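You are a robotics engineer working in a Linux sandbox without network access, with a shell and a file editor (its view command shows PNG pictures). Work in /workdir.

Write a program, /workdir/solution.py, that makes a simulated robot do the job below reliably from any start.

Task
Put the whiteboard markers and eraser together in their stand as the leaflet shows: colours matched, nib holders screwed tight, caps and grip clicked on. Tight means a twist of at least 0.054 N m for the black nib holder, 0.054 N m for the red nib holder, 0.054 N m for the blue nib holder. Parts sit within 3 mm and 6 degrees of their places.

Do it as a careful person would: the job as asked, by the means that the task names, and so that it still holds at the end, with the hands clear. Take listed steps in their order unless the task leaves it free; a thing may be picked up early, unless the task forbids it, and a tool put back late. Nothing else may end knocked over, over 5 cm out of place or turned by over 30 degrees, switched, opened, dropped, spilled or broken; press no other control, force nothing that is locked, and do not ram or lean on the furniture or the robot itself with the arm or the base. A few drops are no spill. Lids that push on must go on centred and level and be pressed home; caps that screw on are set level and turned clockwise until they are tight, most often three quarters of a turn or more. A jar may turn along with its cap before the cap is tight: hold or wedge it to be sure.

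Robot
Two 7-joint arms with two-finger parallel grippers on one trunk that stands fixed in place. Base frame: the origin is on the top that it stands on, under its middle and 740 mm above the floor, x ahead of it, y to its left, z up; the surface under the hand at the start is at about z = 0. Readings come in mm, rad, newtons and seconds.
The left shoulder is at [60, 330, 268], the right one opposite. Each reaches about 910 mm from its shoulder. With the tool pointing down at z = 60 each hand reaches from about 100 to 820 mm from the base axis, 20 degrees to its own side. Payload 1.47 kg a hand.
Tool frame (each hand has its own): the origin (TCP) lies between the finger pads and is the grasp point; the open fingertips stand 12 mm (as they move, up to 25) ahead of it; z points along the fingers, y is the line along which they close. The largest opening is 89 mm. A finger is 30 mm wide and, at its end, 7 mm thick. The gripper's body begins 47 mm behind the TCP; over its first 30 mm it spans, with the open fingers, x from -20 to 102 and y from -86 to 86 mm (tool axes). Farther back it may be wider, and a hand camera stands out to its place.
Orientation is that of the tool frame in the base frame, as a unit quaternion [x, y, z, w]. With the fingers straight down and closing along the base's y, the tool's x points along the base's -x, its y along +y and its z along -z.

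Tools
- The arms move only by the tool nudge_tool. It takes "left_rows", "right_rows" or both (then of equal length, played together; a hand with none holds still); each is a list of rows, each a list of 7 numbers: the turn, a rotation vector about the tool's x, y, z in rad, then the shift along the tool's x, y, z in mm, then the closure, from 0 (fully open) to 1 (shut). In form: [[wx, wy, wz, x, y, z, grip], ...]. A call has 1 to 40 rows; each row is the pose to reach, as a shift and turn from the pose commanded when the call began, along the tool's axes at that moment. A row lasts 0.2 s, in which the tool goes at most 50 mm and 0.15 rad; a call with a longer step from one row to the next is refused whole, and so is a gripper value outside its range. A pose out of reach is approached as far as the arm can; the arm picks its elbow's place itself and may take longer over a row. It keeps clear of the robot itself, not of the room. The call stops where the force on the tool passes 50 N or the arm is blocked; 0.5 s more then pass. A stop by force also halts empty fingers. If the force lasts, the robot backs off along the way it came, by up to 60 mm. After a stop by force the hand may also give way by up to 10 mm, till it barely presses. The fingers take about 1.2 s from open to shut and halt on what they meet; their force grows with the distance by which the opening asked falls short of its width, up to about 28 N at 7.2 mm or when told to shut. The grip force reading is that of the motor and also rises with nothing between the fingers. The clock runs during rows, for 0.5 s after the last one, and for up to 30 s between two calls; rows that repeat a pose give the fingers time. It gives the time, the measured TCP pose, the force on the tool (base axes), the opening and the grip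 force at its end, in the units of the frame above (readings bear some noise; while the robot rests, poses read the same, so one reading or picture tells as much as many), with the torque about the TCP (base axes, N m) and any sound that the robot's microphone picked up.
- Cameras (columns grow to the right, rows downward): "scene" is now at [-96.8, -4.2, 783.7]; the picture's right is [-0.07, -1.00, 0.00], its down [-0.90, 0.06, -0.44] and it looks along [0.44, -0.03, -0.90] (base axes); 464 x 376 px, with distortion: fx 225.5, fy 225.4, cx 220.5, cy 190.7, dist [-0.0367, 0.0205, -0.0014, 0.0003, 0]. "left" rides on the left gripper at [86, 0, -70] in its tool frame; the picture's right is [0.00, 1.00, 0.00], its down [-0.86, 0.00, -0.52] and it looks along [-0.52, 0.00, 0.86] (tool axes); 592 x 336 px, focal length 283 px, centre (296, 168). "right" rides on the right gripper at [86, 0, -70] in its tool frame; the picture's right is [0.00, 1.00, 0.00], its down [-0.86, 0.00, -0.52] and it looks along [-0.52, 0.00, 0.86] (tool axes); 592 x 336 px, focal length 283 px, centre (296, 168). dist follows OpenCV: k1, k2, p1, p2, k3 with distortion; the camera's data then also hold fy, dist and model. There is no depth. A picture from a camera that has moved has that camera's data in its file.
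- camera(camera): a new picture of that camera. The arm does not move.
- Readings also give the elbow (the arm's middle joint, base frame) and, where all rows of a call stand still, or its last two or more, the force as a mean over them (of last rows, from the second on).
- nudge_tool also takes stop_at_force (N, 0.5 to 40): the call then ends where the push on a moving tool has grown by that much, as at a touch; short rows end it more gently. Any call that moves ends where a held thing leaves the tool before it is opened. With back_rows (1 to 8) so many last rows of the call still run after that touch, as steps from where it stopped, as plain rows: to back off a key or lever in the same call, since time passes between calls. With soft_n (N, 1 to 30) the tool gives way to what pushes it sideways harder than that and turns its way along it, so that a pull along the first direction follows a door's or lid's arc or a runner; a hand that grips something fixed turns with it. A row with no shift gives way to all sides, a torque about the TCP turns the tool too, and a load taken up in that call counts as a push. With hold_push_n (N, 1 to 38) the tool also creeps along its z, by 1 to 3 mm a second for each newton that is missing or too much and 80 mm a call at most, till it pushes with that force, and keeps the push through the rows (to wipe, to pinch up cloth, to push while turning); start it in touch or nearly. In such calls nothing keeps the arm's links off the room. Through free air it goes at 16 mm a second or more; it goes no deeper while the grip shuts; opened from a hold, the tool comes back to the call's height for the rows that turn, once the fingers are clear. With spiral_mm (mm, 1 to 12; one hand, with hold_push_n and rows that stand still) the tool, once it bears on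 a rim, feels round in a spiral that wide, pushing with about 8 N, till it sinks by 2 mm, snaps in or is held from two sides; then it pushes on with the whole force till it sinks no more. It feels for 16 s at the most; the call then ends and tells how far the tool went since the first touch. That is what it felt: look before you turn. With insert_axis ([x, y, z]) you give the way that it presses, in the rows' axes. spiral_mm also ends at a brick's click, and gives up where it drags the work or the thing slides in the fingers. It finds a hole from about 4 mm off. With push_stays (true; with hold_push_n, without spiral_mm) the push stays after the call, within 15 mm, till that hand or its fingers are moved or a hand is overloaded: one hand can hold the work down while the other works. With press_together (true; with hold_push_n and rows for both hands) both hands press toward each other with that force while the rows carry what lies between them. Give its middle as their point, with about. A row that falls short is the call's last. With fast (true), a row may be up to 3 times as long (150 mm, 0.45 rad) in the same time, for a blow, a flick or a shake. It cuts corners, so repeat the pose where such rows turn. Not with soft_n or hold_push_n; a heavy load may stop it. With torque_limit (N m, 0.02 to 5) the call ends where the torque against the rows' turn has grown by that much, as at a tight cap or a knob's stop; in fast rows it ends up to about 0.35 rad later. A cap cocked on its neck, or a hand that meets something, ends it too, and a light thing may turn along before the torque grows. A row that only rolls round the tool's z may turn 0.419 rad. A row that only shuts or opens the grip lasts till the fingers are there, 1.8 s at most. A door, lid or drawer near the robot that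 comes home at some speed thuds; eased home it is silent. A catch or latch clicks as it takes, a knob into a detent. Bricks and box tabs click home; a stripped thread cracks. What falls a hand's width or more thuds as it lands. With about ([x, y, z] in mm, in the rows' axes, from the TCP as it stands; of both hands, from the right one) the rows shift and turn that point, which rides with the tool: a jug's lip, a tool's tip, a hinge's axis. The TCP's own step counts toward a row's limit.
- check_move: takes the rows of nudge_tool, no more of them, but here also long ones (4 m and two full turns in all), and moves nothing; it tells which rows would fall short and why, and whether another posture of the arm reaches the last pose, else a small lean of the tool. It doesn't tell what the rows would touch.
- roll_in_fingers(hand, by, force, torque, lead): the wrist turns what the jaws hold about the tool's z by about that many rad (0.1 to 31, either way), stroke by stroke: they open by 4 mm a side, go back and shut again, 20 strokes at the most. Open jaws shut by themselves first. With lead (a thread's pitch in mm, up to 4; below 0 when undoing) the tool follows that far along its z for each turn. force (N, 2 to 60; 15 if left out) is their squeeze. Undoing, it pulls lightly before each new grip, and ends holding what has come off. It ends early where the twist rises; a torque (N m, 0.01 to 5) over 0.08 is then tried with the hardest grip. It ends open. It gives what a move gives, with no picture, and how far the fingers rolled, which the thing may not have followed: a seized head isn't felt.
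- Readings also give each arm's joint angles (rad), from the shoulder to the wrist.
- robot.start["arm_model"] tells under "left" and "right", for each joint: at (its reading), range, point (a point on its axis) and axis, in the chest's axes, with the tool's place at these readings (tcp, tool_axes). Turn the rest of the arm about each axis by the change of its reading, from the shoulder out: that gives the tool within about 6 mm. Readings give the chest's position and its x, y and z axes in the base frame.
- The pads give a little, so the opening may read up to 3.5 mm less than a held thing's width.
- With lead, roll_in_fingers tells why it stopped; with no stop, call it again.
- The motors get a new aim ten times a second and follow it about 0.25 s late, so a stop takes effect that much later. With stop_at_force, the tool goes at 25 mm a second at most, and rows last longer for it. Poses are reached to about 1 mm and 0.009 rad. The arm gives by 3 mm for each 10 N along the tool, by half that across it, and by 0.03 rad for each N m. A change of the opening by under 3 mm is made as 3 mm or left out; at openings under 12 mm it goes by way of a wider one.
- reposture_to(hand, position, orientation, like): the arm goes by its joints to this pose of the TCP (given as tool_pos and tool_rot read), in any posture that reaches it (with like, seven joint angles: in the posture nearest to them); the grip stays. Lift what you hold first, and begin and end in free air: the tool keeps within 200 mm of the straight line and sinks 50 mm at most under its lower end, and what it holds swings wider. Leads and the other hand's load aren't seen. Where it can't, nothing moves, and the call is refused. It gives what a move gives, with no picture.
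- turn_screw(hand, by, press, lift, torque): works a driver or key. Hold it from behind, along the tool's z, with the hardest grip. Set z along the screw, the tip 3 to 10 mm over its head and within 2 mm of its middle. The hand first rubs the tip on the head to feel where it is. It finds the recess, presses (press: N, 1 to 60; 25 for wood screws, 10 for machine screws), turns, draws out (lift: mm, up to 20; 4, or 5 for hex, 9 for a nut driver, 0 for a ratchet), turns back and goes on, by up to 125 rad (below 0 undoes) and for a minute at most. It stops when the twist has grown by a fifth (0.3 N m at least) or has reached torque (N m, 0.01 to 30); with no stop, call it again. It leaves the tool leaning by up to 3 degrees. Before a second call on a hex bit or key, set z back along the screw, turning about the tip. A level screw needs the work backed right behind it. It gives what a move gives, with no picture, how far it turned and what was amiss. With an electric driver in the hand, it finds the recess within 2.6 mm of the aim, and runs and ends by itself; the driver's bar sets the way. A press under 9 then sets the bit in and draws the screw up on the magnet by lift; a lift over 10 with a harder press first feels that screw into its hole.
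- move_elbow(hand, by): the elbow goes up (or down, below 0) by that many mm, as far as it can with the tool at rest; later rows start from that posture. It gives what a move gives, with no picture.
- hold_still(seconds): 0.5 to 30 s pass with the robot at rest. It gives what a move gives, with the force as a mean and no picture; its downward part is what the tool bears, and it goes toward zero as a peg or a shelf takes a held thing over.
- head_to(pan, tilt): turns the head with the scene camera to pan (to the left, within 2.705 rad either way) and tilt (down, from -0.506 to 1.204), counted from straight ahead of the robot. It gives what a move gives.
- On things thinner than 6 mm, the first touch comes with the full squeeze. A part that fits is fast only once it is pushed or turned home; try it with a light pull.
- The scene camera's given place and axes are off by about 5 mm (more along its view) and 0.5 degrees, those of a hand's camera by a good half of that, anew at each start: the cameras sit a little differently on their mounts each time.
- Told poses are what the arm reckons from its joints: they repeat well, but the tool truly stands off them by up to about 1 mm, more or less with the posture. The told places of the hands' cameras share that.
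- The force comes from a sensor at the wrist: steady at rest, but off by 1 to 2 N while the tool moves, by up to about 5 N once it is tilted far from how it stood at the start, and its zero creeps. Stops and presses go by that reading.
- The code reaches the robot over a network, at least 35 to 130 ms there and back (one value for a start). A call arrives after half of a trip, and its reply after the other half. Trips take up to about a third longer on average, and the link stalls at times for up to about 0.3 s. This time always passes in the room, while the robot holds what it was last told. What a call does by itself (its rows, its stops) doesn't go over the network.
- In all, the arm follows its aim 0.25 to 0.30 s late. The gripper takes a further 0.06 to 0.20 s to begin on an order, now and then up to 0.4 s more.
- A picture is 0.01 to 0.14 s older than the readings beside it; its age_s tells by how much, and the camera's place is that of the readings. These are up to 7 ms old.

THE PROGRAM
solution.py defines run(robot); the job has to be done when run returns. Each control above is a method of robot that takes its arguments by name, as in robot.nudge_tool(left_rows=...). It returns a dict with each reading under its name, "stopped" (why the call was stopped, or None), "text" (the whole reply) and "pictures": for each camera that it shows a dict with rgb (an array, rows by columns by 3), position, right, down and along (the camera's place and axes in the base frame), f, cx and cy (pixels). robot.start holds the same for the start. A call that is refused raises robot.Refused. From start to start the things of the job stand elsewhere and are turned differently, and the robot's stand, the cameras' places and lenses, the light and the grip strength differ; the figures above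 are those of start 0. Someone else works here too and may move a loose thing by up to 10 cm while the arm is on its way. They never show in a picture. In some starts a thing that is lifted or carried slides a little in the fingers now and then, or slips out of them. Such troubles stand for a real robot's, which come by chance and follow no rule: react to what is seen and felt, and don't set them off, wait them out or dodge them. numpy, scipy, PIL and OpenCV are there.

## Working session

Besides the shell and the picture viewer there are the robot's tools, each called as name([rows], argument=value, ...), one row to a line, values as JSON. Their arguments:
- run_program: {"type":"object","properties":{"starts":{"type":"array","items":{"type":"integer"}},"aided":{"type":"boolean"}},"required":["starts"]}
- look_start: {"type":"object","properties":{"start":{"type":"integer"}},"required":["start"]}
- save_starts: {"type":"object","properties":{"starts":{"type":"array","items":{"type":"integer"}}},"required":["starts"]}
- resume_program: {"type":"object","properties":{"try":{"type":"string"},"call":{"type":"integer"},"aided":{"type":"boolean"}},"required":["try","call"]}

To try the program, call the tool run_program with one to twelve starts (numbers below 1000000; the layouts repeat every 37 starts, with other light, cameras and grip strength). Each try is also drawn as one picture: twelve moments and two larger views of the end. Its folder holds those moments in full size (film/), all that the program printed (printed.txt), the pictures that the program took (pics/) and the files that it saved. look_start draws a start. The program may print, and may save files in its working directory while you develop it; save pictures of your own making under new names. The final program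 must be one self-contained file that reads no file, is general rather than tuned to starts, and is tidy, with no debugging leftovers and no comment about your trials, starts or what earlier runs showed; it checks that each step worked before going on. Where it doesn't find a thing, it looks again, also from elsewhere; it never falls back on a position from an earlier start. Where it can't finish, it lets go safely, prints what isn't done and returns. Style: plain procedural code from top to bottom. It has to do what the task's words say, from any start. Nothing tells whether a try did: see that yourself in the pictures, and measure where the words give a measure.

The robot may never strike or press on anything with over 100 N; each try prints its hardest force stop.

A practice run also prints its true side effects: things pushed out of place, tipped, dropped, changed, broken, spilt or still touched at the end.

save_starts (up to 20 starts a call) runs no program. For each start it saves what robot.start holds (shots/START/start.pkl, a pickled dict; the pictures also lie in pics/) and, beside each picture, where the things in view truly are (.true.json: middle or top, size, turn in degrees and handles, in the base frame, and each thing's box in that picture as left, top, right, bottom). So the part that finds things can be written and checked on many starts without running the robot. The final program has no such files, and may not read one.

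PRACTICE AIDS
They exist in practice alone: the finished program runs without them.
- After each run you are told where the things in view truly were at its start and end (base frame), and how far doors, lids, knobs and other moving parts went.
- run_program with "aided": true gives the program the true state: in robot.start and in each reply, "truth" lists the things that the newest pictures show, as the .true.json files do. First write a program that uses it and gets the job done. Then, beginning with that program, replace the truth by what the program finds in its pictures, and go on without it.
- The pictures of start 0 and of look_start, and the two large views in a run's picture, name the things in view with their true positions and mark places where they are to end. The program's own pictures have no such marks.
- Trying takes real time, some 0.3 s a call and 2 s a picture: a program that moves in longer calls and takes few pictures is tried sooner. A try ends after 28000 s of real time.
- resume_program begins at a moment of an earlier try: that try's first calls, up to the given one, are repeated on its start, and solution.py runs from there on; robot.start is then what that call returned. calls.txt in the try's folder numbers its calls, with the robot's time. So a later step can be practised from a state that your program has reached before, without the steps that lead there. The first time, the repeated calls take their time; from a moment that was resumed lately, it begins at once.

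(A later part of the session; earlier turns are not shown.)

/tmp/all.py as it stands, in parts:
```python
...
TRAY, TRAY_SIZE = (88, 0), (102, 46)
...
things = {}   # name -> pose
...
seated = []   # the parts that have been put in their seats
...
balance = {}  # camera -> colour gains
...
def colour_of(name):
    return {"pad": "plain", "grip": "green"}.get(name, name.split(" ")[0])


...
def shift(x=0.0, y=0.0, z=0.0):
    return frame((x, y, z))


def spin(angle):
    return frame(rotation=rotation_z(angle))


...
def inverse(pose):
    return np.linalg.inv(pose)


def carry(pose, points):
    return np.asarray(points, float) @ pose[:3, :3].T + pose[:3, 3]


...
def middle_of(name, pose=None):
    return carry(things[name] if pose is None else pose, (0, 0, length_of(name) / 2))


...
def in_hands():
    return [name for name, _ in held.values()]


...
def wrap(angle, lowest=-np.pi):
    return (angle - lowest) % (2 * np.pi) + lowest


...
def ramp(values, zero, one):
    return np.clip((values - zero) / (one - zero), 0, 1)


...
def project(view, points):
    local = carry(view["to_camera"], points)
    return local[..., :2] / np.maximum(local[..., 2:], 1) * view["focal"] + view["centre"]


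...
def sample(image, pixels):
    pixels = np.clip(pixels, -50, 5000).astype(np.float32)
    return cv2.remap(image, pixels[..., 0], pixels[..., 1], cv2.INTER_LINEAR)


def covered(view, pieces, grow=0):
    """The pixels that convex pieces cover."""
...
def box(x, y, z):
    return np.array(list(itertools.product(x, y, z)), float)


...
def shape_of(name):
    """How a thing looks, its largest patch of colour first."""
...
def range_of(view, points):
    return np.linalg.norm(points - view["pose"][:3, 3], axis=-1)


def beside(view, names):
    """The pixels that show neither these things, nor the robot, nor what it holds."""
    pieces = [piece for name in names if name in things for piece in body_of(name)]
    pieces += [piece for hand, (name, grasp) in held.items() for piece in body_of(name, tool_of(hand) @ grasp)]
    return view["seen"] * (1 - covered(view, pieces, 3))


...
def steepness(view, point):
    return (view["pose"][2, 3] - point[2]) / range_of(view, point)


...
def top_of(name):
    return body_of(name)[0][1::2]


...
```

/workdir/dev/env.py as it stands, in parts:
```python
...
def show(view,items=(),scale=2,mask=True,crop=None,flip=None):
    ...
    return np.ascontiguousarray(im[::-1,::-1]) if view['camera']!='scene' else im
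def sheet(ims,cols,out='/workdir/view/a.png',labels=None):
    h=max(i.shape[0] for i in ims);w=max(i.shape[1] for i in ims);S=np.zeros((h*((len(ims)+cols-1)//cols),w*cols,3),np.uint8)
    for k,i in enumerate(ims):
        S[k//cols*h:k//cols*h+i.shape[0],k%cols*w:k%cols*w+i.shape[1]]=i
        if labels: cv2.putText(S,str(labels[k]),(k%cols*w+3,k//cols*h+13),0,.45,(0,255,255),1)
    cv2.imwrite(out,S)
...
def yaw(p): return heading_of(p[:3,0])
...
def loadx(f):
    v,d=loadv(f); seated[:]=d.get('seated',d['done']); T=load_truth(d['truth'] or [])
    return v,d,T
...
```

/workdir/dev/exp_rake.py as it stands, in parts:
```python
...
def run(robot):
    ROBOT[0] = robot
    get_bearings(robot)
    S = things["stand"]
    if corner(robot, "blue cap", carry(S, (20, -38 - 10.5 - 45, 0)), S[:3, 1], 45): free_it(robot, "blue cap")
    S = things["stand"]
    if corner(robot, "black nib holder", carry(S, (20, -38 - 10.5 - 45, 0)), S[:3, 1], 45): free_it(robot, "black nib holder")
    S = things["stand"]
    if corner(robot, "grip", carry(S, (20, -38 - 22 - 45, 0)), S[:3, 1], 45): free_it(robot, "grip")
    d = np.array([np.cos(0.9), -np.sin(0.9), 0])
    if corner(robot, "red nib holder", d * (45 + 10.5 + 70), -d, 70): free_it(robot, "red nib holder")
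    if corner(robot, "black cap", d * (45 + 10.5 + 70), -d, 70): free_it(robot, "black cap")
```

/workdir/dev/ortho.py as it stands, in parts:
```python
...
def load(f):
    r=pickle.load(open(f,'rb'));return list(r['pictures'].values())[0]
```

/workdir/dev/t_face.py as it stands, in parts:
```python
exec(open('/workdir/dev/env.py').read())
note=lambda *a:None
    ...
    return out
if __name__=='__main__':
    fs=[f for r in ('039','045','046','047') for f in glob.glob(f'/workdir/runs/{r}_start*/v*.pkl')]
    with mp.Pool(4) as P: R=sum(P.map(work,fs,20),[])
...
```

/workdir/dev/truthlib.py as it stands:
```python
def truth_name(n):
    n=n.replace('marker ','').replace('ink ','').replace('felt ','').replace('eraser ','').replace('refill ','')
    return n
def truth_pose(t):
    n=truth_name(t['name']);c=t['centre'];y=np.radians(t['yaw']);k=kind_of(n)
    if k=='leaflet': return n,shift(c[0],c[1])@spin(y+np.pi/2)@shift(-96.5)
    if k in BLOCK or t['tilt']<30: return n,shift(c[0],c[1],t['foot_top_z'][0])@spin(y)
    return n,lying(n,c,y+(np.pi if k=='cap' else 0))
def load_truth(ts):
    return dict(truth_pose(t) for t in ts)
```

```bash
cd /workdir; for f in runs/0{2[5-9],3[0-39],4[5-6]}_start*/log.txt; do grep -H -B3 "LOST" $f | grep -v -E "left the tool|off the way" | cut -c6-120 | sed 's/log.txt//; s/  */ /g' | tail -8; done | head -70; cat src/30_motion.py | sed -n 36,223p
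```

```text
026_start13/-2748.0 hold grip [-2.32 -7.57 50.09] -0 w 21.1 nudge_tool
026_start13/-2751.8 hold grip [-2.29 -7.13 15.3 ] -0 w 0.0 nudge_tool
026_start13/:2751.8 LOST grip [320. -9.7 44. ]
029_start33/- 272.5 gripped blue cartridge right 12.0 [-0.41 -0.23 -0.44] [-0.4 0.1 0.2]
029_start33/- 273.9 hold blue cartridge [-1.97 -3.75 53.33] 1 w 0.0 nudge_tool
029_start33/: 273.9 LOST blue cartridge [270.8 308.2 156.4]
030_start48/- 626.6 down nib holder True [2.79 0.23 1.8 ] [ 0.2 -0.2 0.1] 13.1
030_start48/- 627.7 hold red nib holder [-69.37 38.36 102.36] 98 w 0.0 nudge_tool
030_start48/: 627.7 LOST red nib holder [145.5 20. 110.6]
033_start59/- 506.8 gripped red barrel right 38.5 [-2.26 4.89 10.05] [-5. 1. 12.7]
033_start59/- 507.9 hold red barrel [ -0.26 -34.04 26.09] -0 w 0.0 nudge_tool
033_start59/: 507.9 LOST red barrel [441.4 230.8 52.2]
039_start102/-1186.0 gripped grip right 44.0 [ 0.47 -0.14 -0.17] [ 0. 0.7 -0.5]
039_start102/-1187.8 hold grip [ 3.1 -2.56 70.03] -0 w 32.4 nudge_tool
039_start102/:1187.8 LOST grip [ 516.8 -227. 98.7]
039_start105/- 988.9 gripped pad right 44.1 [ 0.26 -0.49 0.93] [-0.2 0.2 -0.6]
039_start105/- 990.4 hold pad [-2.18 3.8 54.24] -0 w 5.7 nudge_tool
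039_start105/: 990.4 LOST pad [474.4 -41.3 86.4]
045_start101/-1230.9 gripped pad right 44.0 [-0.15 -0.33 0.03] [-0.3 0.6 -0.1]
045_start101/-1232.6 hold pad [ 4.25 0.23 64.21] -0 w 22.4 nudge_tool
045_start101/:1232.6 LOST pad [ 466.2 -100. 96.4]
046_start101/- 623.8 gripped blue nib holder left 20.3 [-0.22 0.33 -0.01] [-0.8 -0.5 1.3]
046_start101/- 625.6 hold blue nib holder [-72.11 19.73 117.58] -58 w 0.0 nudge_tool
046_start101/: 625.6 LOST blue nib holder [ 212.8 -229.1 101.1]
046_start335/-1017.2 gripped pad left 44.0 [ 0.13 0.62 -0.07] [-0.1 0.5 0.5]
046_start335/-1023.7 hold pad [ 1.77 -16.44 52.28] -0 w 11.2 reposture_to
046_start335/:1023.7 LOST pad [267.3 -15.7 120.4]

046_start349/-1828.2 hold grip [-0.67 1.41 13. ] 171 w 44.0 nudge_tool
046_start349/-1833.2 hold grip [56.2 -0.86 74.23] 180 w 13.7 reposture_to
046_start349/:1833.2 LOST grip [ 393.2 -154.8 102.6]

046_start349/-1850.0 gripped grip right 44.0 [-0.24 -0.56 0.53] [2.2 0.7 0.1]
046_start349/-1851.5 hold grip [ 0.92 0.49 58.9 ] 180 w 18.5 nudge_tool
046_start349/:1851.5 LOST grip [372.9 -99.1 87.6]
    return np.array(now[hand + "_wrist_force"], float)


def balls_of(hand):
    return hand_balls(width_of(hand), held.get(hand))


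def row(hand, turn=(0, 0, 0), move=(0, 0, 0)):
    return [float(value) for value in (*turn, *move, np.clip(1 - opening[hand] / FULLY_OPEN, 0, 1))]


def nudge(robot, hand, rows, **options):
    return ask(robot, "nudge_tool", **{hand + "_rows": rows}, **options)


def set_fingers(robot, hand, width):
    for _ in range(3):
        if opening[hand] == width and width_of(hand) > width - 4:
            return
        opening[hand] = width
        nudge(robot, hand, [row(hand)])


def glide(robot, hand, pose, step=25.0, **options):
    """One straight move of the tool; tells whether it ran to its end."""
    here = tool_of(hand)
    turn, move = turn_between(here, pose), carry(inverse(here), pose[:3, 3])
    count = int(np.clip(np.ceil(max(np.linalg.norm(move) / step, np.linalg.norm(turn) / 0.12)), 1, 40))
    reply = nudge(robot, hand, [row(hand, turn * k / count, move * k / count) for k in range(1, count + 1)], **options)
    return bool(reply) and not reply["stopped"]


def step(robot, hand, moves):
    """Shift the tool through points that are given in base axes, from where it was last told to be."""
    nudge(robot, hand, [row(hand, move=move) for move in np.array(moves, float) @ tool_of(hand)[:3, :3]])


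def is_at(hand, pose, within=1.0):
    here = tool_of(hand)
    return distance(here, pose) < within and np.linalg.norm(turn_between(here, pose)) < within / 60


def settle(robot, hand, pose, within=1.0, **options):
    """Go straight to a pose and take out what the move left over."""
    for _ in range(3):
        if is_at(hand, pose, within):
            return True
        if not glide(robot, hand, pose, **options):
            return False
    return is_at(hand, pose, 2 * within + 1)


def find_way(hand, goal, solids, other_arm):
    """Postures that lead from the present one to the goal along free straight lines, or None."""
    start, balls = joints_of(hand), balls_of(hand)
    ends = np.minimum(clearance(hand, np.array([start, goal]), balls, solids, other_arm), 0) - 1
    weights = np.array([1, 1, 0.8, 0.8, 0.5, 0.5, 0.25])

    def free(a, b):
        count = int(np.linalg.norm((b - a) * weights) / 0.035) + 2
        for stride in (5, 1):
            way = a + np.linspace(0, 1, count)[::-stride, None] * (b - a)
            from_ends = np.linalg.norm((way[:, None] - [start, goal]) * weights, axis=2)
            wanted = np.minimum((ends + 60 * from_ends).min(1), 15)
            if (clearance(hand, way, balls, solids, other_arm) < wanted).any():
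                return False
        return True

    if free(start, goal):
        return [goal]
    trees = [[[start]], [[goal]]]
    for attempt in range(500):
        grown, met = trees[attempt % 2], trees[1 - attempt % 2]
        base = grown[chance.integers(len(grown))][-1]
        above = postures(hand, shift(*chance.normal((0, 0, 130), 50)) @ tool_at(hand, base))
        if len(above) and attempt % 6 < 4:
            sample = above[np.argmin(np.linalg.norm(above - base - chance.normal(0, 0.2, 7), axis=1))]
        else:
            sample = base + chance.random() * (met[0][0] - base) * 0.6 + chance.normal(0, 0.2, 7) / weights
            sample = np.clip(sample, LOWEST + 0.1, HIGHEST - 0.1)
        branch = min(grown, key=lambda way: np.linalg.norm((way[-1] - sample) * weights))
        if not free(branch[-1], sample):
            continue
        grown.append(branch + [sample])
        for twig in sorted(met, key=lambda way: np.linalg.norm((way[-1] - sample) * weights))[:2]:
            if free(sample, twig[-1]):
                way = (grown[-1] + twig[::-1])[::1 - 2 * (attempt % 2)]
                short, i = [], 0
                while i < len(way) - 1:
                    i = next(j for j in range(len(way) - 1, i, -1) if j == i + 1 or free(way[i], way[j]))
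                    short.append(way[i])
                return short
    return None


def apart(hand, first, second):
    """The farthest that any part of an arm is from its place in another posture."""
    centres = arm_balls(hand, np.array([first, second]), PALM_BALLS)[0]
    return np.linalg.norm(centres[0] - centres[1], axis=1).max()


def follow(robot, hand, goal):
    """Bring the arm into a posture, in steps short enough for it to keep to the planned way."""
    limits = np.array([0.8, 0.7, 0.9, 0.9, 1.1, 1.1, 2.0])
    for stride in (1, 0.6, 0.4, 0.3):
        if apart(hand, joints_of(hand), goal) < 8:
            return True
        way = find_way(hand, goal, obstacles(), arm_solids(OTHER[hand]))
        if way is None:
            note("no way", hand, joints_of(hand), goal)  # dbg
            return False
        steps = []
        for a, b in zip([joints_of(hand)] + way, way):
            steps += list(np.linspace(a, b, int((abs(b - a) / limits).max() / stride) + 2)[1:])
        for posture in steps:
            pose = tool_at(hand, posture)
            reply = ask(robot, "reposture_to", hand=hand, position=pose[:3, 3].tolist(),
                        orientation=Rotation.from_matrix(pose[:3, :3]).as_quat().tolist(), like=posture.tolist())
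            if not reply or reply["stopped"] or apart(hand, joints_of(hand), posture) > 45:
                note("off the way", hand, reply and reply["stopped"], posture, joints_of(hand))  # dbg
                break
        else:
            return True
        if is_at(hand, tool_at(hand, goal), 3):
            return True
    return False


def rest_postures(hand):
    """Postures that keep an idle arm high and turned away from the work, the best first."""
    return [np.array([swing, lean, 0, bend, 0, 3 - lean - bend, joints_of(hand)[6]])
            for forms in (((0.1, 1.55), (-0.25, 1.55)), ((0.55, 1.1), (-0.7, 1.7)))
            for swing in (-1.6, -2.1, -1.2, -2.6, -2.9, -0.8, -0.4, 0, 0.4, 0.8) for lean, bend in forms]


def stand_aside(robot, hand, needed=()):
    """Rest an arm where it leaves room for the postures that the other arm needs."""
    other, choices = OTHER[hand], rest_postures(hand)
    free = clearance(hand, np.array(choices), balls_of(hand), obstacles(), COLUMN[other]) > 20
    choices = [posture for posture, fits in zip(choices, free) if fits]
    choices.sort(key=lambda posture: abs(posture - joints_of(hand)).max() > 0.3)
    if len(needed):
        centres, radii, _ = arm_balls(other, np.array(needed), balls_of(other))
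        choices.sort(key=lambda posture: -min(least_gap(centres, radii, arm_solids(hand, posture)).min(), 40))
    return any(abs(posture - joints_of(hand)).max() < 0.3 or follow(robot, hand, posture) for posture in choices[:3])


def travel(robot, hand, chain):
    """Go to the first posture of a chain, with the other arm clear of all of it."""
    if not stand_aside(robot, OTHER[hand], chain):
        stand_aside(robot, hand)
        stand_aside(robot, OTHER[hand], chain)
    return follow(robot, hand, chain[0])


def reach(hand, poses, balls, solids, caution):
    """The easiest chain of like postures through the poses, as (cost, chain), or None."""
    options = [postures(hand, pose) for pose in poses]
    if not all(len(many) for many in options):
        return None
    chains = [options[-1]]
    for many, pose, later in zip(options[-2::-1], poses[-2::-1], poses[:0:-1]):
        change = np.linalg.norm(chains[0][:, None] - many[None], axis=2)
        allowed = 0.25 + distance(pose, later) / 130 + 1.5 * np.linalg.norm(turn_between(pose, later))
        alike = change.min(1) < allowed
        chains = [many[change.argmin(1)[alike]]] + [chain[alike] for chain in chains]
    if not len(chains[0]):
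        return None
    costs = (strain(hand, chains[0]) + strain(hand, chains[-1])) / 2
    costs += 0.06 * np.linalg.norm(chains[0] - joints_of(hand), axis=1)
    order = np.flatnonzero(costs < 3.5)
    for _, arm, chain, way in shunned:
        if distance(way[0], poses[0]) < 80:
            costs += 0.6 * (np.linalg.norm(turn_between(way[0], poses[0])) < 0.1)
            costs += 1.0 * (arm == hand) * (abs(chains[0] - chain[0]).max(1) < 0.35)
    order = order[np.argsort(costs[order])]
    order = order[np.unique((np.linspace(0, 1, 20) ** 2 * (len(order) - 1)).astype(int))] if len(order) else order
    for many in chains[::-1]:
        if len(order):
            spare = clearance(hand, many[order], balls, solids, COLUMN[OTHER[hand]], caution)
            costs[order] += 0.02 * np.clip(15 - spare, 0, None)
            order = order[spare > 0]
    if not len(order):
        return None
    best = order[np.argmin(costs[order])]
    return costs[best], [many[best] for many in chains]
```

```bash
cd /workdir; cat > dev/t_grey.py <<'EOF'
exec(open('/workdir/dev/env.py').read())
note=lambda *a:None
import multiprocessing as mp
def work(f):
    d=pickle.load(open(f,'rb'))
    if d['camera']=='scene' or not d['truth'] or 'stand' not in d['things'] or 'blue cap' not in d['done']: return []
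    eye=np.array(d['picture']['position']); c=carry(d['things']['stand'],(88,0,36))
    if np.linalg.norm(eye-c)>430: return []
    balance.clear(); v,d,T=loadx(f)
    if steepness(v,c)<.4: return []
    g=np.stack(np.meshgrid(np.arange(-60,175,1.),np.arange(-55,56,1.),[36.],indexing='ij'),-1)[:,:,0]
    px=project(v,carry(things['stand'],g)); seen=beside(v,[n for n in seated if n!='pad' and n!='grip'])
    if sample(seen,px)[100:200,33:77].mean()<.6: return []
    top=covered(v,[top_of('stand')])*seen*v['maps']['plain']>.8
    b=v['rgb'].sum(2)
    t=[t for t in d['truth'] if t['name']=='felt pad']
    return [dict(f=f,pad=bool(t and 25<t[0]['centre'][2]<60 and 'pad' not in in_hands()),grip='grip' in seated,rgb=sample(v['rgb'],px),ratio=sample(b,px)/np.percentile(b[top],75),seen=sample(seen,px),r=range_of(v,c))]
if __name__=='__main__':
    fs=[f for r in ('039','045','046') for f in glob.glob(f'/workdir/runs/{r}_start*/v*.pkl')]
    with mp.Pool(2) as P: R=sum(P.map(work,fs,20),[])
    pickle.dump(R,open('/tmp/grey.pkl','wb'))
    for pad in (False,True):
        S=[r for r in R if r['pad']==pad and not r['grip']]
        m=[np.percentile(r['ratio'][105:190,38:72][r['seen'][105:190,38:72]>.9],[10,50,90]) for r in S]
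        print(pad,len(S),np.percentile(m,[0,5,50,95,100],axis=0).T)
    rows=[]
    for pad in (False,True):
        S=[r for r in R if r['pad']==pad and not r['grip']]; S=[S[i] for i in np.linspace(0,len(S)-1,10).astype(int)]
        rows.append(np.hstack([np.clip(255*(r['rgb'][:,:,::-1]/2.4)**.75,0,255).astype(np.uint8) for r in S]))
        rows.append(np.hstack([np.repeat((255*ramp(r['ratio'],.8,.65)*r['seen']).astype(np.uint8)[...,None],3,2) for r in S]))
    cv2.imwrite('/workdir/view/a.png',np.vstack(rows))
EOF
time OMP_NUM_THREADS=1 python3 dev/t_grey.py
```

```text
False 3 [[0.86 0.87 0.9  0.94 0.94]
 [0.97 0.98 1.01 1.03 1.03]
 [1.01 1.01 1.04 1.06 1.06]]
True 45 [[0.3  0.36 0.52 0.77 0.78]
 [0.58 0.61 0.69 0.84 0.98]
 [0.68 0.7  0.8  0.9  1.  ]]
real	0m12.145s
user	0m20.914s
sys	0m1.613s
```

View /workdir/view/a.png

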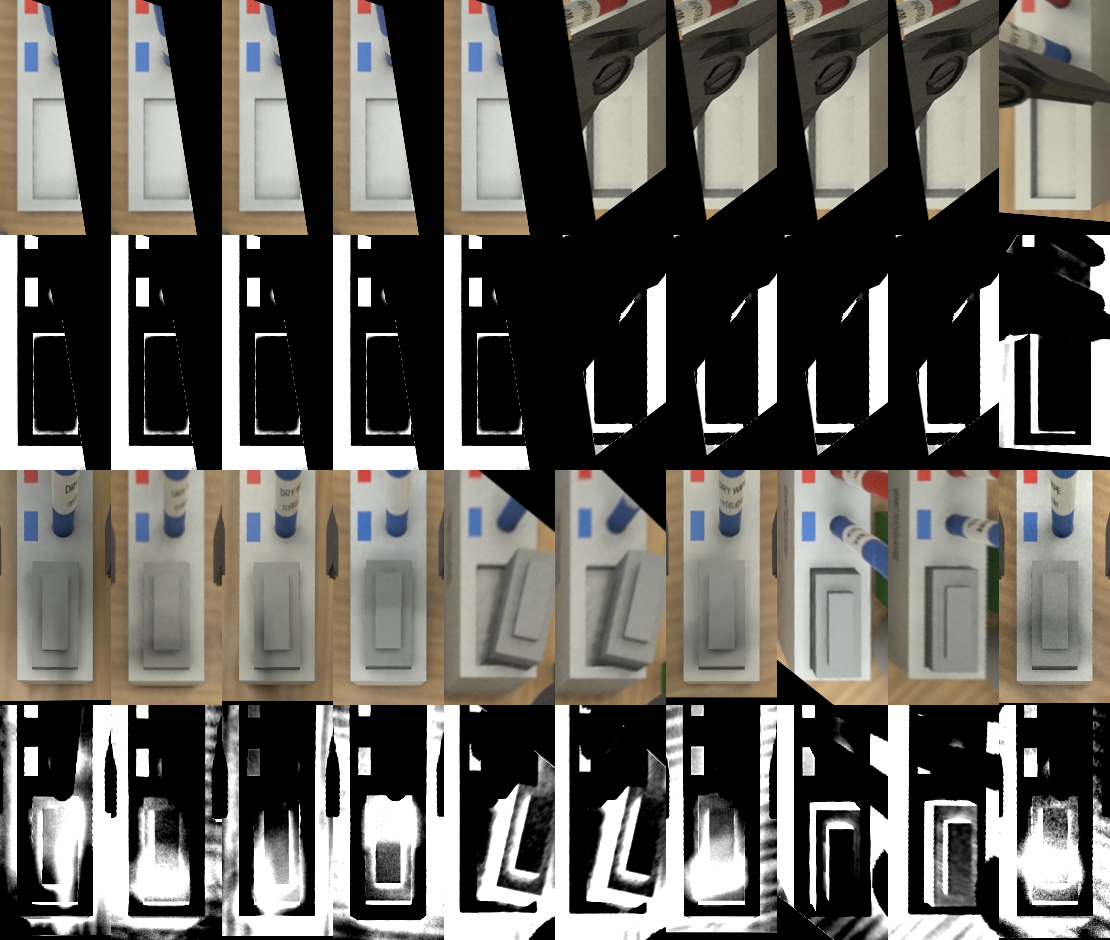

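```bash
cd /workdir; cat > /tmp/jm.py <<'EOF'
JOINT=(35,12)
def joint_marks(view, seen, pose, reach, all4=False):
    steps = np.arange(-reach - 40, reach + 41.0)
    pixels = project(view, carry(pose, box(steps, steps, [0]).reshape(len(steps), -1, 3)))
    shade, sight = np.log(sample(view["rgb"].sum(2), pixels) + 0.05), cv2.erode(sample(seen, pixels), np.ones((5, 5)))
    sides = []
    for axis, (slope, size) in enumerate(zip(np.gradient(shade), ((18, 1), (1, 60)))):
        edge = cv2.dilate(abs(cv2.blur(np.clip(slope, -0.12, 0.12) * sight, size)), np.ones((3, 3)))
        sides += [np.roll(edge, side * JOINT[axis], axis)[40:-40, 40:-40] for side in (1, -1)]
    return np.array(sides)
EOF
cat > dev/t_face4.py <<'EOF'
exec(open('/workdir/dev/env.py').read()); exec(open('/tmp/jm.py').read())
note=lambda *a:None
np.set_printoptions(precision=3)
R=pickle.load(open('/tmp/faces.pkl','rb')); out={}
for r in R:
    if r['cos']<.45 or r['tilt']==90 or r['seen'][20:181,16:81].mean()<.97: continue
    balance.clear(); v,d,T=loadx(r['f'])
    z={('pad',True):18,('pad',False):0,('grip',True):20,('grip',False):0}[r['n'],r['top']]
    s=joint_marks(v,v['seen'],r['pose']@shift(z=z),3)
    out.setdefault((r['n'],r['top']),[]).append([s.min(0).max(),np.sqrt(np.sqrt(s.prod(0))).max(),np.sqrt(s[2]*s[3]).max()])
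for k in out: print(k,len(out[k]),'\n',np.percentile(out[k],[0,5,50,95,100],axis=0).T)
EOF
OMP_NUM_THREADS=1 python3 dev/t_face4.py
```

```text
('grip', True) 41 
 [[0.002 0.002 0.005 0.009 0.01 ]
 [0.004 0.004 0.008 0.012 0.015]
 [0.004 0.005 0.009 0.016 0.023]]
('pad', True) 66 
 [[0.004 0.011 0.029 0.066 0.107]
 [0.039 0.049 0.074 0.094 0.116]
 [0.048 0.054 0.093 0.113 0.118]]
('grip', False) 13 
 [[0.072 0.098 0.12  0.12  0.12 ]
 [0.105 0.113 0.12  0.12  0.12 ]
 [0.093 0.108 0.12  0.12  0.12 ]]
('pad', False) 8 
 [[0.005 0.005 0.008 0.011 0.012]
 [0.011 0.011 0.013 0.014 0.015]
 [0.007 0.007 0.01  0.014 0.015]]
```

```bash
cd /workdir; cat > /tmp/jm.py <<'EOF'
JOINT=(35,12)
def outline_marks(view, seen, pose, half, reach):
    steps = np.arange(-reach - 55, reach + 56.0)
    pixels = project(view, carry(pose, np.stack(np.meshgrid(steps, steps, [0], indexing="ij"), -1)[:, :, 0]))
    shade, sight = np.log(sample(view["rgb"].sum(2), pixels) + 0.05), cv2.erode(sample(seen, pixels), np.ones((5, 5)))
    sides = []
    for axis, (slope, size) in enumerate(zip(np.gradient(shade), ((2 * half[1] - 6, 1), (1, 2 * half[0] - 10)))):
        edge = cv2.dilate(abs(cv2.blur(np.clip(slope, -0.1, 0.1) * sight, size)), np.ones((3, 3)))
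        sides += [np.roll(edge, side * half[axis], axis)[55:-55, 55:-55] for side in (1, -1)]
    return np.prod(sides, 0) ** 0.25
def find_pad(view):
    seen=beside(view,seated); best=(0,None)
    for heading in np.arange(0, np.pi, 0.05):
        pose = things['stand'] @ shift(*TRAY, 52) @ spin(heading)
        a,b=outline_marks(view, seen, pose, JOINT, 55), outline_marks(view, seen, pose@shift(z=-4), (50,22), 55)
        marks=np.sqrt(a*b)
        i=np.unravel_index(marks.argmax(),marks.shape)
        if marks.max()>best[0]: best=marks.max(), pose@shift(i[0]-55,i[1]-55,-18),a[i],b[i]
    return best
EOF
cat > dev/t_face5.py <<'EOF'
exec(open('/workdir/dev/env.py').read()); exec(open('/tmp/jm.py').read())
note=lambda *a:None
import multiprocessing as mp
np.set_printoptions(precision=3)
def work(f):
    d=pickle.load(open(f,'rb'))
    if d['camera']=='scene' or not d['truth'] or 'stand' not in d['things'] or d['held'] or 'grip' in d['seated']: return []
    eye=np.array(d['picture']['position']); c=carry(d['things']['stand'],(88,0,36))
    if np.linalg.norm(eye-c)>330 : return []
    t=[t for t in d['truth'] if t['name']=='felt pad' and 25<t['centre'][2]<60]
    if not t and hash(f)%4: return []
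    balance.clear(); v,d,T=loadx(f)
    if steepness(v,c)<.5: return []
    if 'pad' in seated: seated.remove('pad')
    s=sample(beside(v,seated),project(v,carry(things['stand'],box(np.linspace(38,138,9),(-22,0,22),[50])))[None]).mean()
    if s<.6: return []
    b=find_pad(v)
    return [(f[14:],bool(t),s,b[0],b[2],b[3],(middle_of('pad',b[1])-t[0]['centre']) if t else (inverse(things['stand'])@b[1])[:3,3],np.degrees(wrap(2*(yaw(b[1])-np.radians(t[0]['yaw'])))/2) if t else 0)]
if __name__=='__main__':
    fs=[f for r in ('039','045','046') for f in glob.glob(f'/workdir/runs/{r}_start*/v*.pkl')]
    with mp.Pool(2) as P: R=sum(P.map(work,fs,20),[])
    for k in (True,False):
        S=sorted([r for r in R if r[1]==k],key=lambda r:r[3]*(1 if k else -1))
        print(k,len(S),np.percentile([r[3] for r in S],[0,5,25,50,75,95,100]))
        for r in S[:8]+[r for r in S if '335' in r[0] and k]: print('  ',r[0],'sight %.2f  %.3f %.3f %.3f'%r[2:6],r[6].round(1),'%.0f'%r[7])
EOF
time OMP_NUM_THREADS=1 python3 dev/t_face5.py
```

```text
True 37 [0.022 0.044 0.056 0.067 0.072 0.077 0.083]
   046_start349/v063.pkl sight 0.74  0.022 0.018 0.027 [ 11.4 -10.5   1. ] -0
   046_start349/v128.pkl sight 0.89  0.040 0.062 0.026 [-40.3  30.    1. ] -88
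   046_start336/v052.pkl sight 0.96  0.044 0.045 0.044 [1.3 0.1 1. ] -0
   046_start335/v071.pkl sight 0.93  0.047 0.070 0.032 [-10.3 -47.6  -4. ] -87
   046_start335/v048.pkl sight 1.00  0.049 0.058 0.041 [-2.5  0.7 -4. ] 2
   046_start335/v047.pkl sight 0.93  0.050 0.068 0.037 [-12.2 -47.2  -4. ] -87
   039_start105/v055.pkl sight 0.96  0.052 0.053 0.052 [ 7.  -0.6  1. ] -0
   046_start333/v046.pkl sight 0.96  0.053 0.049 0.058 [ 0.7 -2.8  1. ] 0
   046_start335/v071.pkl sight 0.93  0.047 0.070 0.032 [-10.3 -47.6  -4. ] -87
   046_start335/v048.pkl sight 1.00  0.049 0.058 0.041 [-2.5  0.7 -4. ] 2
   046_start335/v047.pkl sight 0.93  0.050 0.068 0.037 [-12.2 -47.2  -4. ] -87
   046_start335/v072.pkl sight 0.96  0.054 0.065 0.045 [-0.3  1.3 -4. ] -1
False 51 [0.013 0.02  0.026 0.032 0.034 0.04  0.053]
   039_start101/v094.pkl sight 1.00  0.053 0.040 0.069 [88.  1. 34.] 0
   039_start101/v053.pkl sight 1.00  0.051 0.033 0.078 [94.  6. 34.] 0
   046_start363/v016.pkl sight 1.00  0.041 0.023 0.073 [89. -6. 34.] 0
   045_start110/v039.pkl sight 0.81  0.039 0.047 0.033 [130.4 -30.9  34. ] 0
   046_start350/v058.pkl sight 0.74  0.038 0.036 0.041 [ 68.  -38.7  34. ] 0
   039_start133/v034.pkl sight 1.00  0.038 0.021 0.069 [89. -5. 34.] 0
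   046_start350/v067.pkl sight 0.89  0.036 0.039 0.034 [128.5 -22.8  34. ] 0
   046_start335/v030.pkl sight 0.96  0.036 0.021 0.063 [88. -6. 34.] 0
real	1m4.817s
user	2m6.042s
sys	0m0.633s
```

```bash
cd /workdir; cat > /tmp/v.py <<'EOF'
exec(open('/workdir/dev/env.py').read()); exec(open('/tmp/jm.py').read())
note=lambda *a:None
ims=[];lab=[]
for f in "039_start101/v094 039_start101/v053 046_start363/v016 045_start110/v039 046_start335/v071 046_start335/v047 046_start349/v128 046_start349/v063".split():
    balance.clear(); v,d,T=loadx('/workdir/runs/'+f+'.pkl')
    if 'pad' in seated: seated.remove('pad')
    b=find_pad(v); c=carry(things['stand'],(88,0,36))
    ims.append(show(v,[(shape_of('pad'),b[1],(0,255,255))],range_of(v,c)/283*1.4,False,(c,140))); lab.append(f[4:])
sheet(ims,4,labels=lab)
EOF
python3 /tmp/v.py
```

```text
(no output)
```

View /workdir/view/a.png

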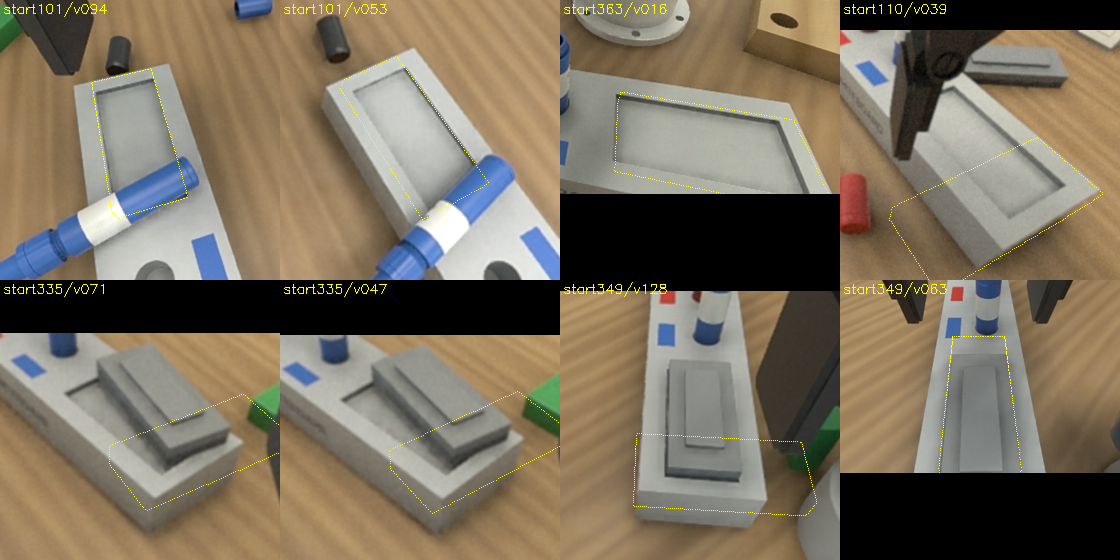

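```bash
cd /workdir; cat > /tmp/jm.py <<'EOF'
JOINT=(35,12)
def joint_marks(view, pose, reach):
    x, y = np.meshgrid(np.arange(-reach - 45, reach + 46), np.arange(-reach - 18, reach + 19), indexing="ij")
    pixels = project(view, carry(pose, np.stack([x, y, 0 * x], -1)))
    shade = cv2.GaussianBlur(np.log(sample(view["rgb"].sum(2), pixels) + 0.05), (0, 0), 0.8)
    edges = np.minimum(np.hypot(*np.gradient(shade)), CAP)
    rim = np.exp(-(np.maximum(abs(x) - JOINT[0], abs(y) - JOINT[1]) / 2.2) ** 2).astype(np.float32)
    return cv2.matchTemplate(edges, rim[reach:-reach, reach:-reach], cv2.TM_CCOEFF_NORMED)
CAP=float(__import__('os').environ.get('CAP',0.05))
def find_pad(view):
    best=(0,None)
    for heading in np.arange(0, np.pi, 0.05):
        pose = things['stand'] @ shift(*TRAY, 51) @ spin(heading)
        marks=joint_marks(view,pose,65)
        i=np.unravel_index(marks.argmax(),marks.shape)
        if marks.max()>best[0]: best=marks.max(), pose@shift(i[0]-65,i[1]-65,-17),0,0
    return best
EOF
cat > dev/t_face4.py <<'EOF'
exec(open('/workdir/dev/env.py').read()); exec(open('/tmp/jm.py').read())
note=lambda *a:None
np.set_printoptions(precision=3)
R=pickle.load(open('/tmp/faces.pkl','rb')); out={}
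for r in R:
    if r['cos']<.45 or r['tilt']==90 or r['seen'][20:181,16:81].mean()<.97: continue
    balance.clear(); v,d,T=loadx(r['f'])
    z={('pad',True):18,('pad',False):0,('grip',True):20,('grip',False):0}[r['n'],r['top']]
    out.setdefault((r['n'],r['top']),[]).append([joint_marks(v,r['pose']@shift(z=z),3).max()])
for k in out: print(k,len(out[k]),np.percentile(out[k],[0,5,50,95,100],axis=0).T)
EOF
export OMP_NUM_THREADS=1; python3 dev/t_face4.py; PYTHONHASHSEED=1 python3 dev/t_face5.py
```

```text
('grip', True) 41 [[-0.094 -0.059  0.037  0.106  0.202]]
('pad', True) 66 [[0.35  0.424 0.563 0.673 0.696]]
('grip', False) 13 [[0.607 0.631 0.681 0.753 0.791]]
('pad', False) 8 [[0.006 0.006 0.041 0.089 0.093]]
True 37 [0.421 0.437 0.494 0.539 0.578 0.701 1.   ]
   039_start105/v055.pkl sight 0.96  0.421 0.000 0.000 [5.9 0.4 1. ] -0
   046_start335/v071.pkl sight 0.93  0.432 0.000 0.000 [ 0.5  0.2 -4. ] -1
   039_start101/v117.pkl sight 1.00  0.438 0.000 0.000 [ -0.9  -9.1 -15. ] -1
   045_start304/v041.pkl sight 1.00  0.440 0.000 0.000 [ 59.6 -54.6   1. ] 0
   046_start335/v048.pkl sight 1.00  0.460 0.000 0.000 [-1.6  0.5 -4. ] 2
   045_start304/v039.pkl sight 1.00  0.470 0.000 0.000 [2.3 0.4 1. ] 0
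   039_start100/v103.pkl sight 0.96  0.470 0.000 0.000 [-1.9 -3.3  1. ] 3
   045_start100/v053.pkl sight 0.96  0.481 0.000 0.000 [-1.3 -3.1  1. ] 3
   046_start335/v071.pkl sight 0.93  0.432 0.000 0.000 [ 0.5  0.2 -4. ] -1
   046_start335/v048.pkl sight 1.00  0.460 0.000 0.000 [-1.6  0.5 -4. ] 2
   046_start335/v047.pkl sight 0.93  0.518 0.000 0.000 [-77.9 -16.4  -4. ] 13
   046_start335/v072.pkl sight 0.96  0.536 0.000 0.000 [-0.3  1.3 -4. ] -1
False 58 [0.378 0.407 0.43  0.465 0.777 1.    1.   ]
   039_start100/v094.pkl sight 0.86  1.000 0.000 0.000 [145.7  53.2  34. ] 0
   039_start133/v024.pkl sight 0.81  1.000 0.000 0.000 [135.  52.  34.] 0
   039_start133/v018.pkl sight 0.85  1.000 0.000 0.000 [146.   63.1  34. ] 0
   039_start105/v023.pkl sight 0.63  1.000 0.000 0.000 [ 98. -43.  34.] 0
   039_start105/v025.pkl sight 0.78  1.000 0.000 0.000 [116.1 -61.7  34. ] 0
   039_start102/v040.pkl sight 0.63  1.000 0.000 0.000 [124.  46.  34.] 0
   039_start102/v012.pkl sight 0.89  1.000 0.000 0.000 [110.9  77.4  34. ] 0
   045_start110/v031.pkl sight 1.00  1.000 0.000 0.000 [136.1 -72.5  34. ] 0
```

```bash
cd /workdir; cat > /tmp/jm.py <<'EOF'
JOINT=(35,12)
def joint_marks(view, name, pose, reach):
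    x, y = np.meshgrid(np.arange(-reach - 45, reach + 46), np.arange(-reach - 18, reach + 19), indexing="ij")
    pixels = project(view, carry(pose, np.stack([x, y, 0 * x], -1)))
    shade = cv2.GaussianBlur(np.log(sample(view["rgb"].sum(2), pixels) + 0.05), (0, 0), 0.8)
    edges = np.minimum(np.hypot(*np.gradient(shade)), CAP)
    rim = np.exp(-(np.maximum(abs(x) - JOINT[0], abs(y) - JOINT[1]) / 2.2) ** 2).astype(np.float32)[reach:-reach, reach:-reach]
    share = cv2.blur(sample(view["seen"] * view["maps"][colour_of(name)], pixels), rim.shape[::-1])[45:-45, 18:-18]
    halves=[cv2.matchTemplate(edges[:,a], rim[:,a], cv2.TM_CCOEFF_NORMED) for a in (slice(0,-18),slice(18,None))]
    return np.minimum(*halves) * ramp(share, 0.75, 0.9)
CAP=float(__import__('os').environ.get('CAP',0.05))
def find_pad(view):
    best=(0,things['stand'],0,0)
    for heading in np.arange(0, np.pi, 0.05):
        pose = things['stand'] @ shift(*TRAY, 51) @ spin(heading)
        marks=joint_marks(view,'pad',pose,65)
        i=np.unravel_index(marks.argmax(),marks.shape)
        if marks.max()>best[0]: best=marks.max(), pose@shift(i[0]-65,i[1]-65,-17),0,0
    return best
EOF
sed -i "s/joint_marks(v,r\['pose'\]/joint_marks(v,r['n'],r['pose']/" dev/t_face4.py
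export OMP_NUM_THREADS=1; python3 dev/t_face4.py; PYTHONHASHSEED=1 python3 dev/t_face5.py
```

```text
('grip', True) 41 [[-0.114 -0.098  0.008  0.073  0.123]]
('pad', True) 66 [[0.164 0.306 0.556 0.642 0.684]]
('grip', False) 13 [[0.581 0.596 0.666 0.744 0.794]]
('pad', False) 8 [[-0.005 -0.003  0.031  0.066  0.07 ]]
True 37 [0.291 0.347 0.448 0.511 0.568 0.616 0.636]
   046_start304/v055.pkl sight 0.89  0.291 0.000 0.000 [-9.7 -2.8  1. ] 9
   046_start335/v047.pkl sight 0.93  0.332 0.000 0.000 [ 0.3 -0.6 -4. ] -1
   045_start304/v041.pkl sight 1.00  0.351 0.000 0.000 [0.2 0.2 1. ] 3
   039_start105/v055.pkl sight 0.96  0.361 0.000 0.000 [ 6.9 -0.3  1. ] 2
   046_start335/v071.pkl sight 0.93  0.386 0.000 0.000 [ 0.5  0.2 -4. ] -1
   039_start101/v117.pkl sight 1.00  0.421 0.000 0.000 [ -0.9  -9.1 -15. ] -1
   045_start100/v053.pkl sight 0.96  0.441 0.000 0.000 [-1.6 -4.1  1. ] -0
   045_start305/v049.pkl sight 0.96  0.443 0.000 0.000 [-1.3 -3.2  1. ] 3
   046_start335/v047.pkl sight 0.93  0.332 0.000 0.000 [ 0.3 -0.6 -4. ] -1
   046_start335/v071.pkl sight 0.93  0.386 0.000 0.000 [ 0.5  0.2 -4. ] -1
   046_start335/v048.pkl sight 1.00  0.453 0.000 0.000 [-1.6  0.5 -4. ] 2
   046_start335/v072.pkl sight 0.96  0.579 0.000 0.000 [-1.5  1.3 -4. ] 2
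False 58 [0.179 0.209 0.244 0.259 0.27  0.29  0.337]
   039_start105/v023.pkl sight 0.63  0.337 0.000 0.000 [40.9 13.  34. ] 0
   039_start102/v040.pkl sight 0.63  0.296 0.000 0.000 [68.6  4.8 34. ] 0
   046_start350/v063.pkl sight 0.85  0.290 0.000 0.000 [ 82.2 -13.9  34. ] 0
   039_start133/v024.pkl sight 0.81  0.290 0.000 0.000 [96.1  2.8 34. ] 0
   046_start101/v026.pkl sight 0.67  0.288 0.000 0.000 [62.9 -6.7 34. ] 0
   046_start350/v060.pkl sight 0.74  0.283 0.000 0.000 [ 36.4 -16.5  34. ] 0
   045_start110/v046.pkl sight 0.89  0.278 0.000 0.000 [93.9 21.7 34. ] 0
   039_start112/v059.pkl sight 1.00  0.277 0.000 0.000 [76.8 -6.  34. ] 0
```

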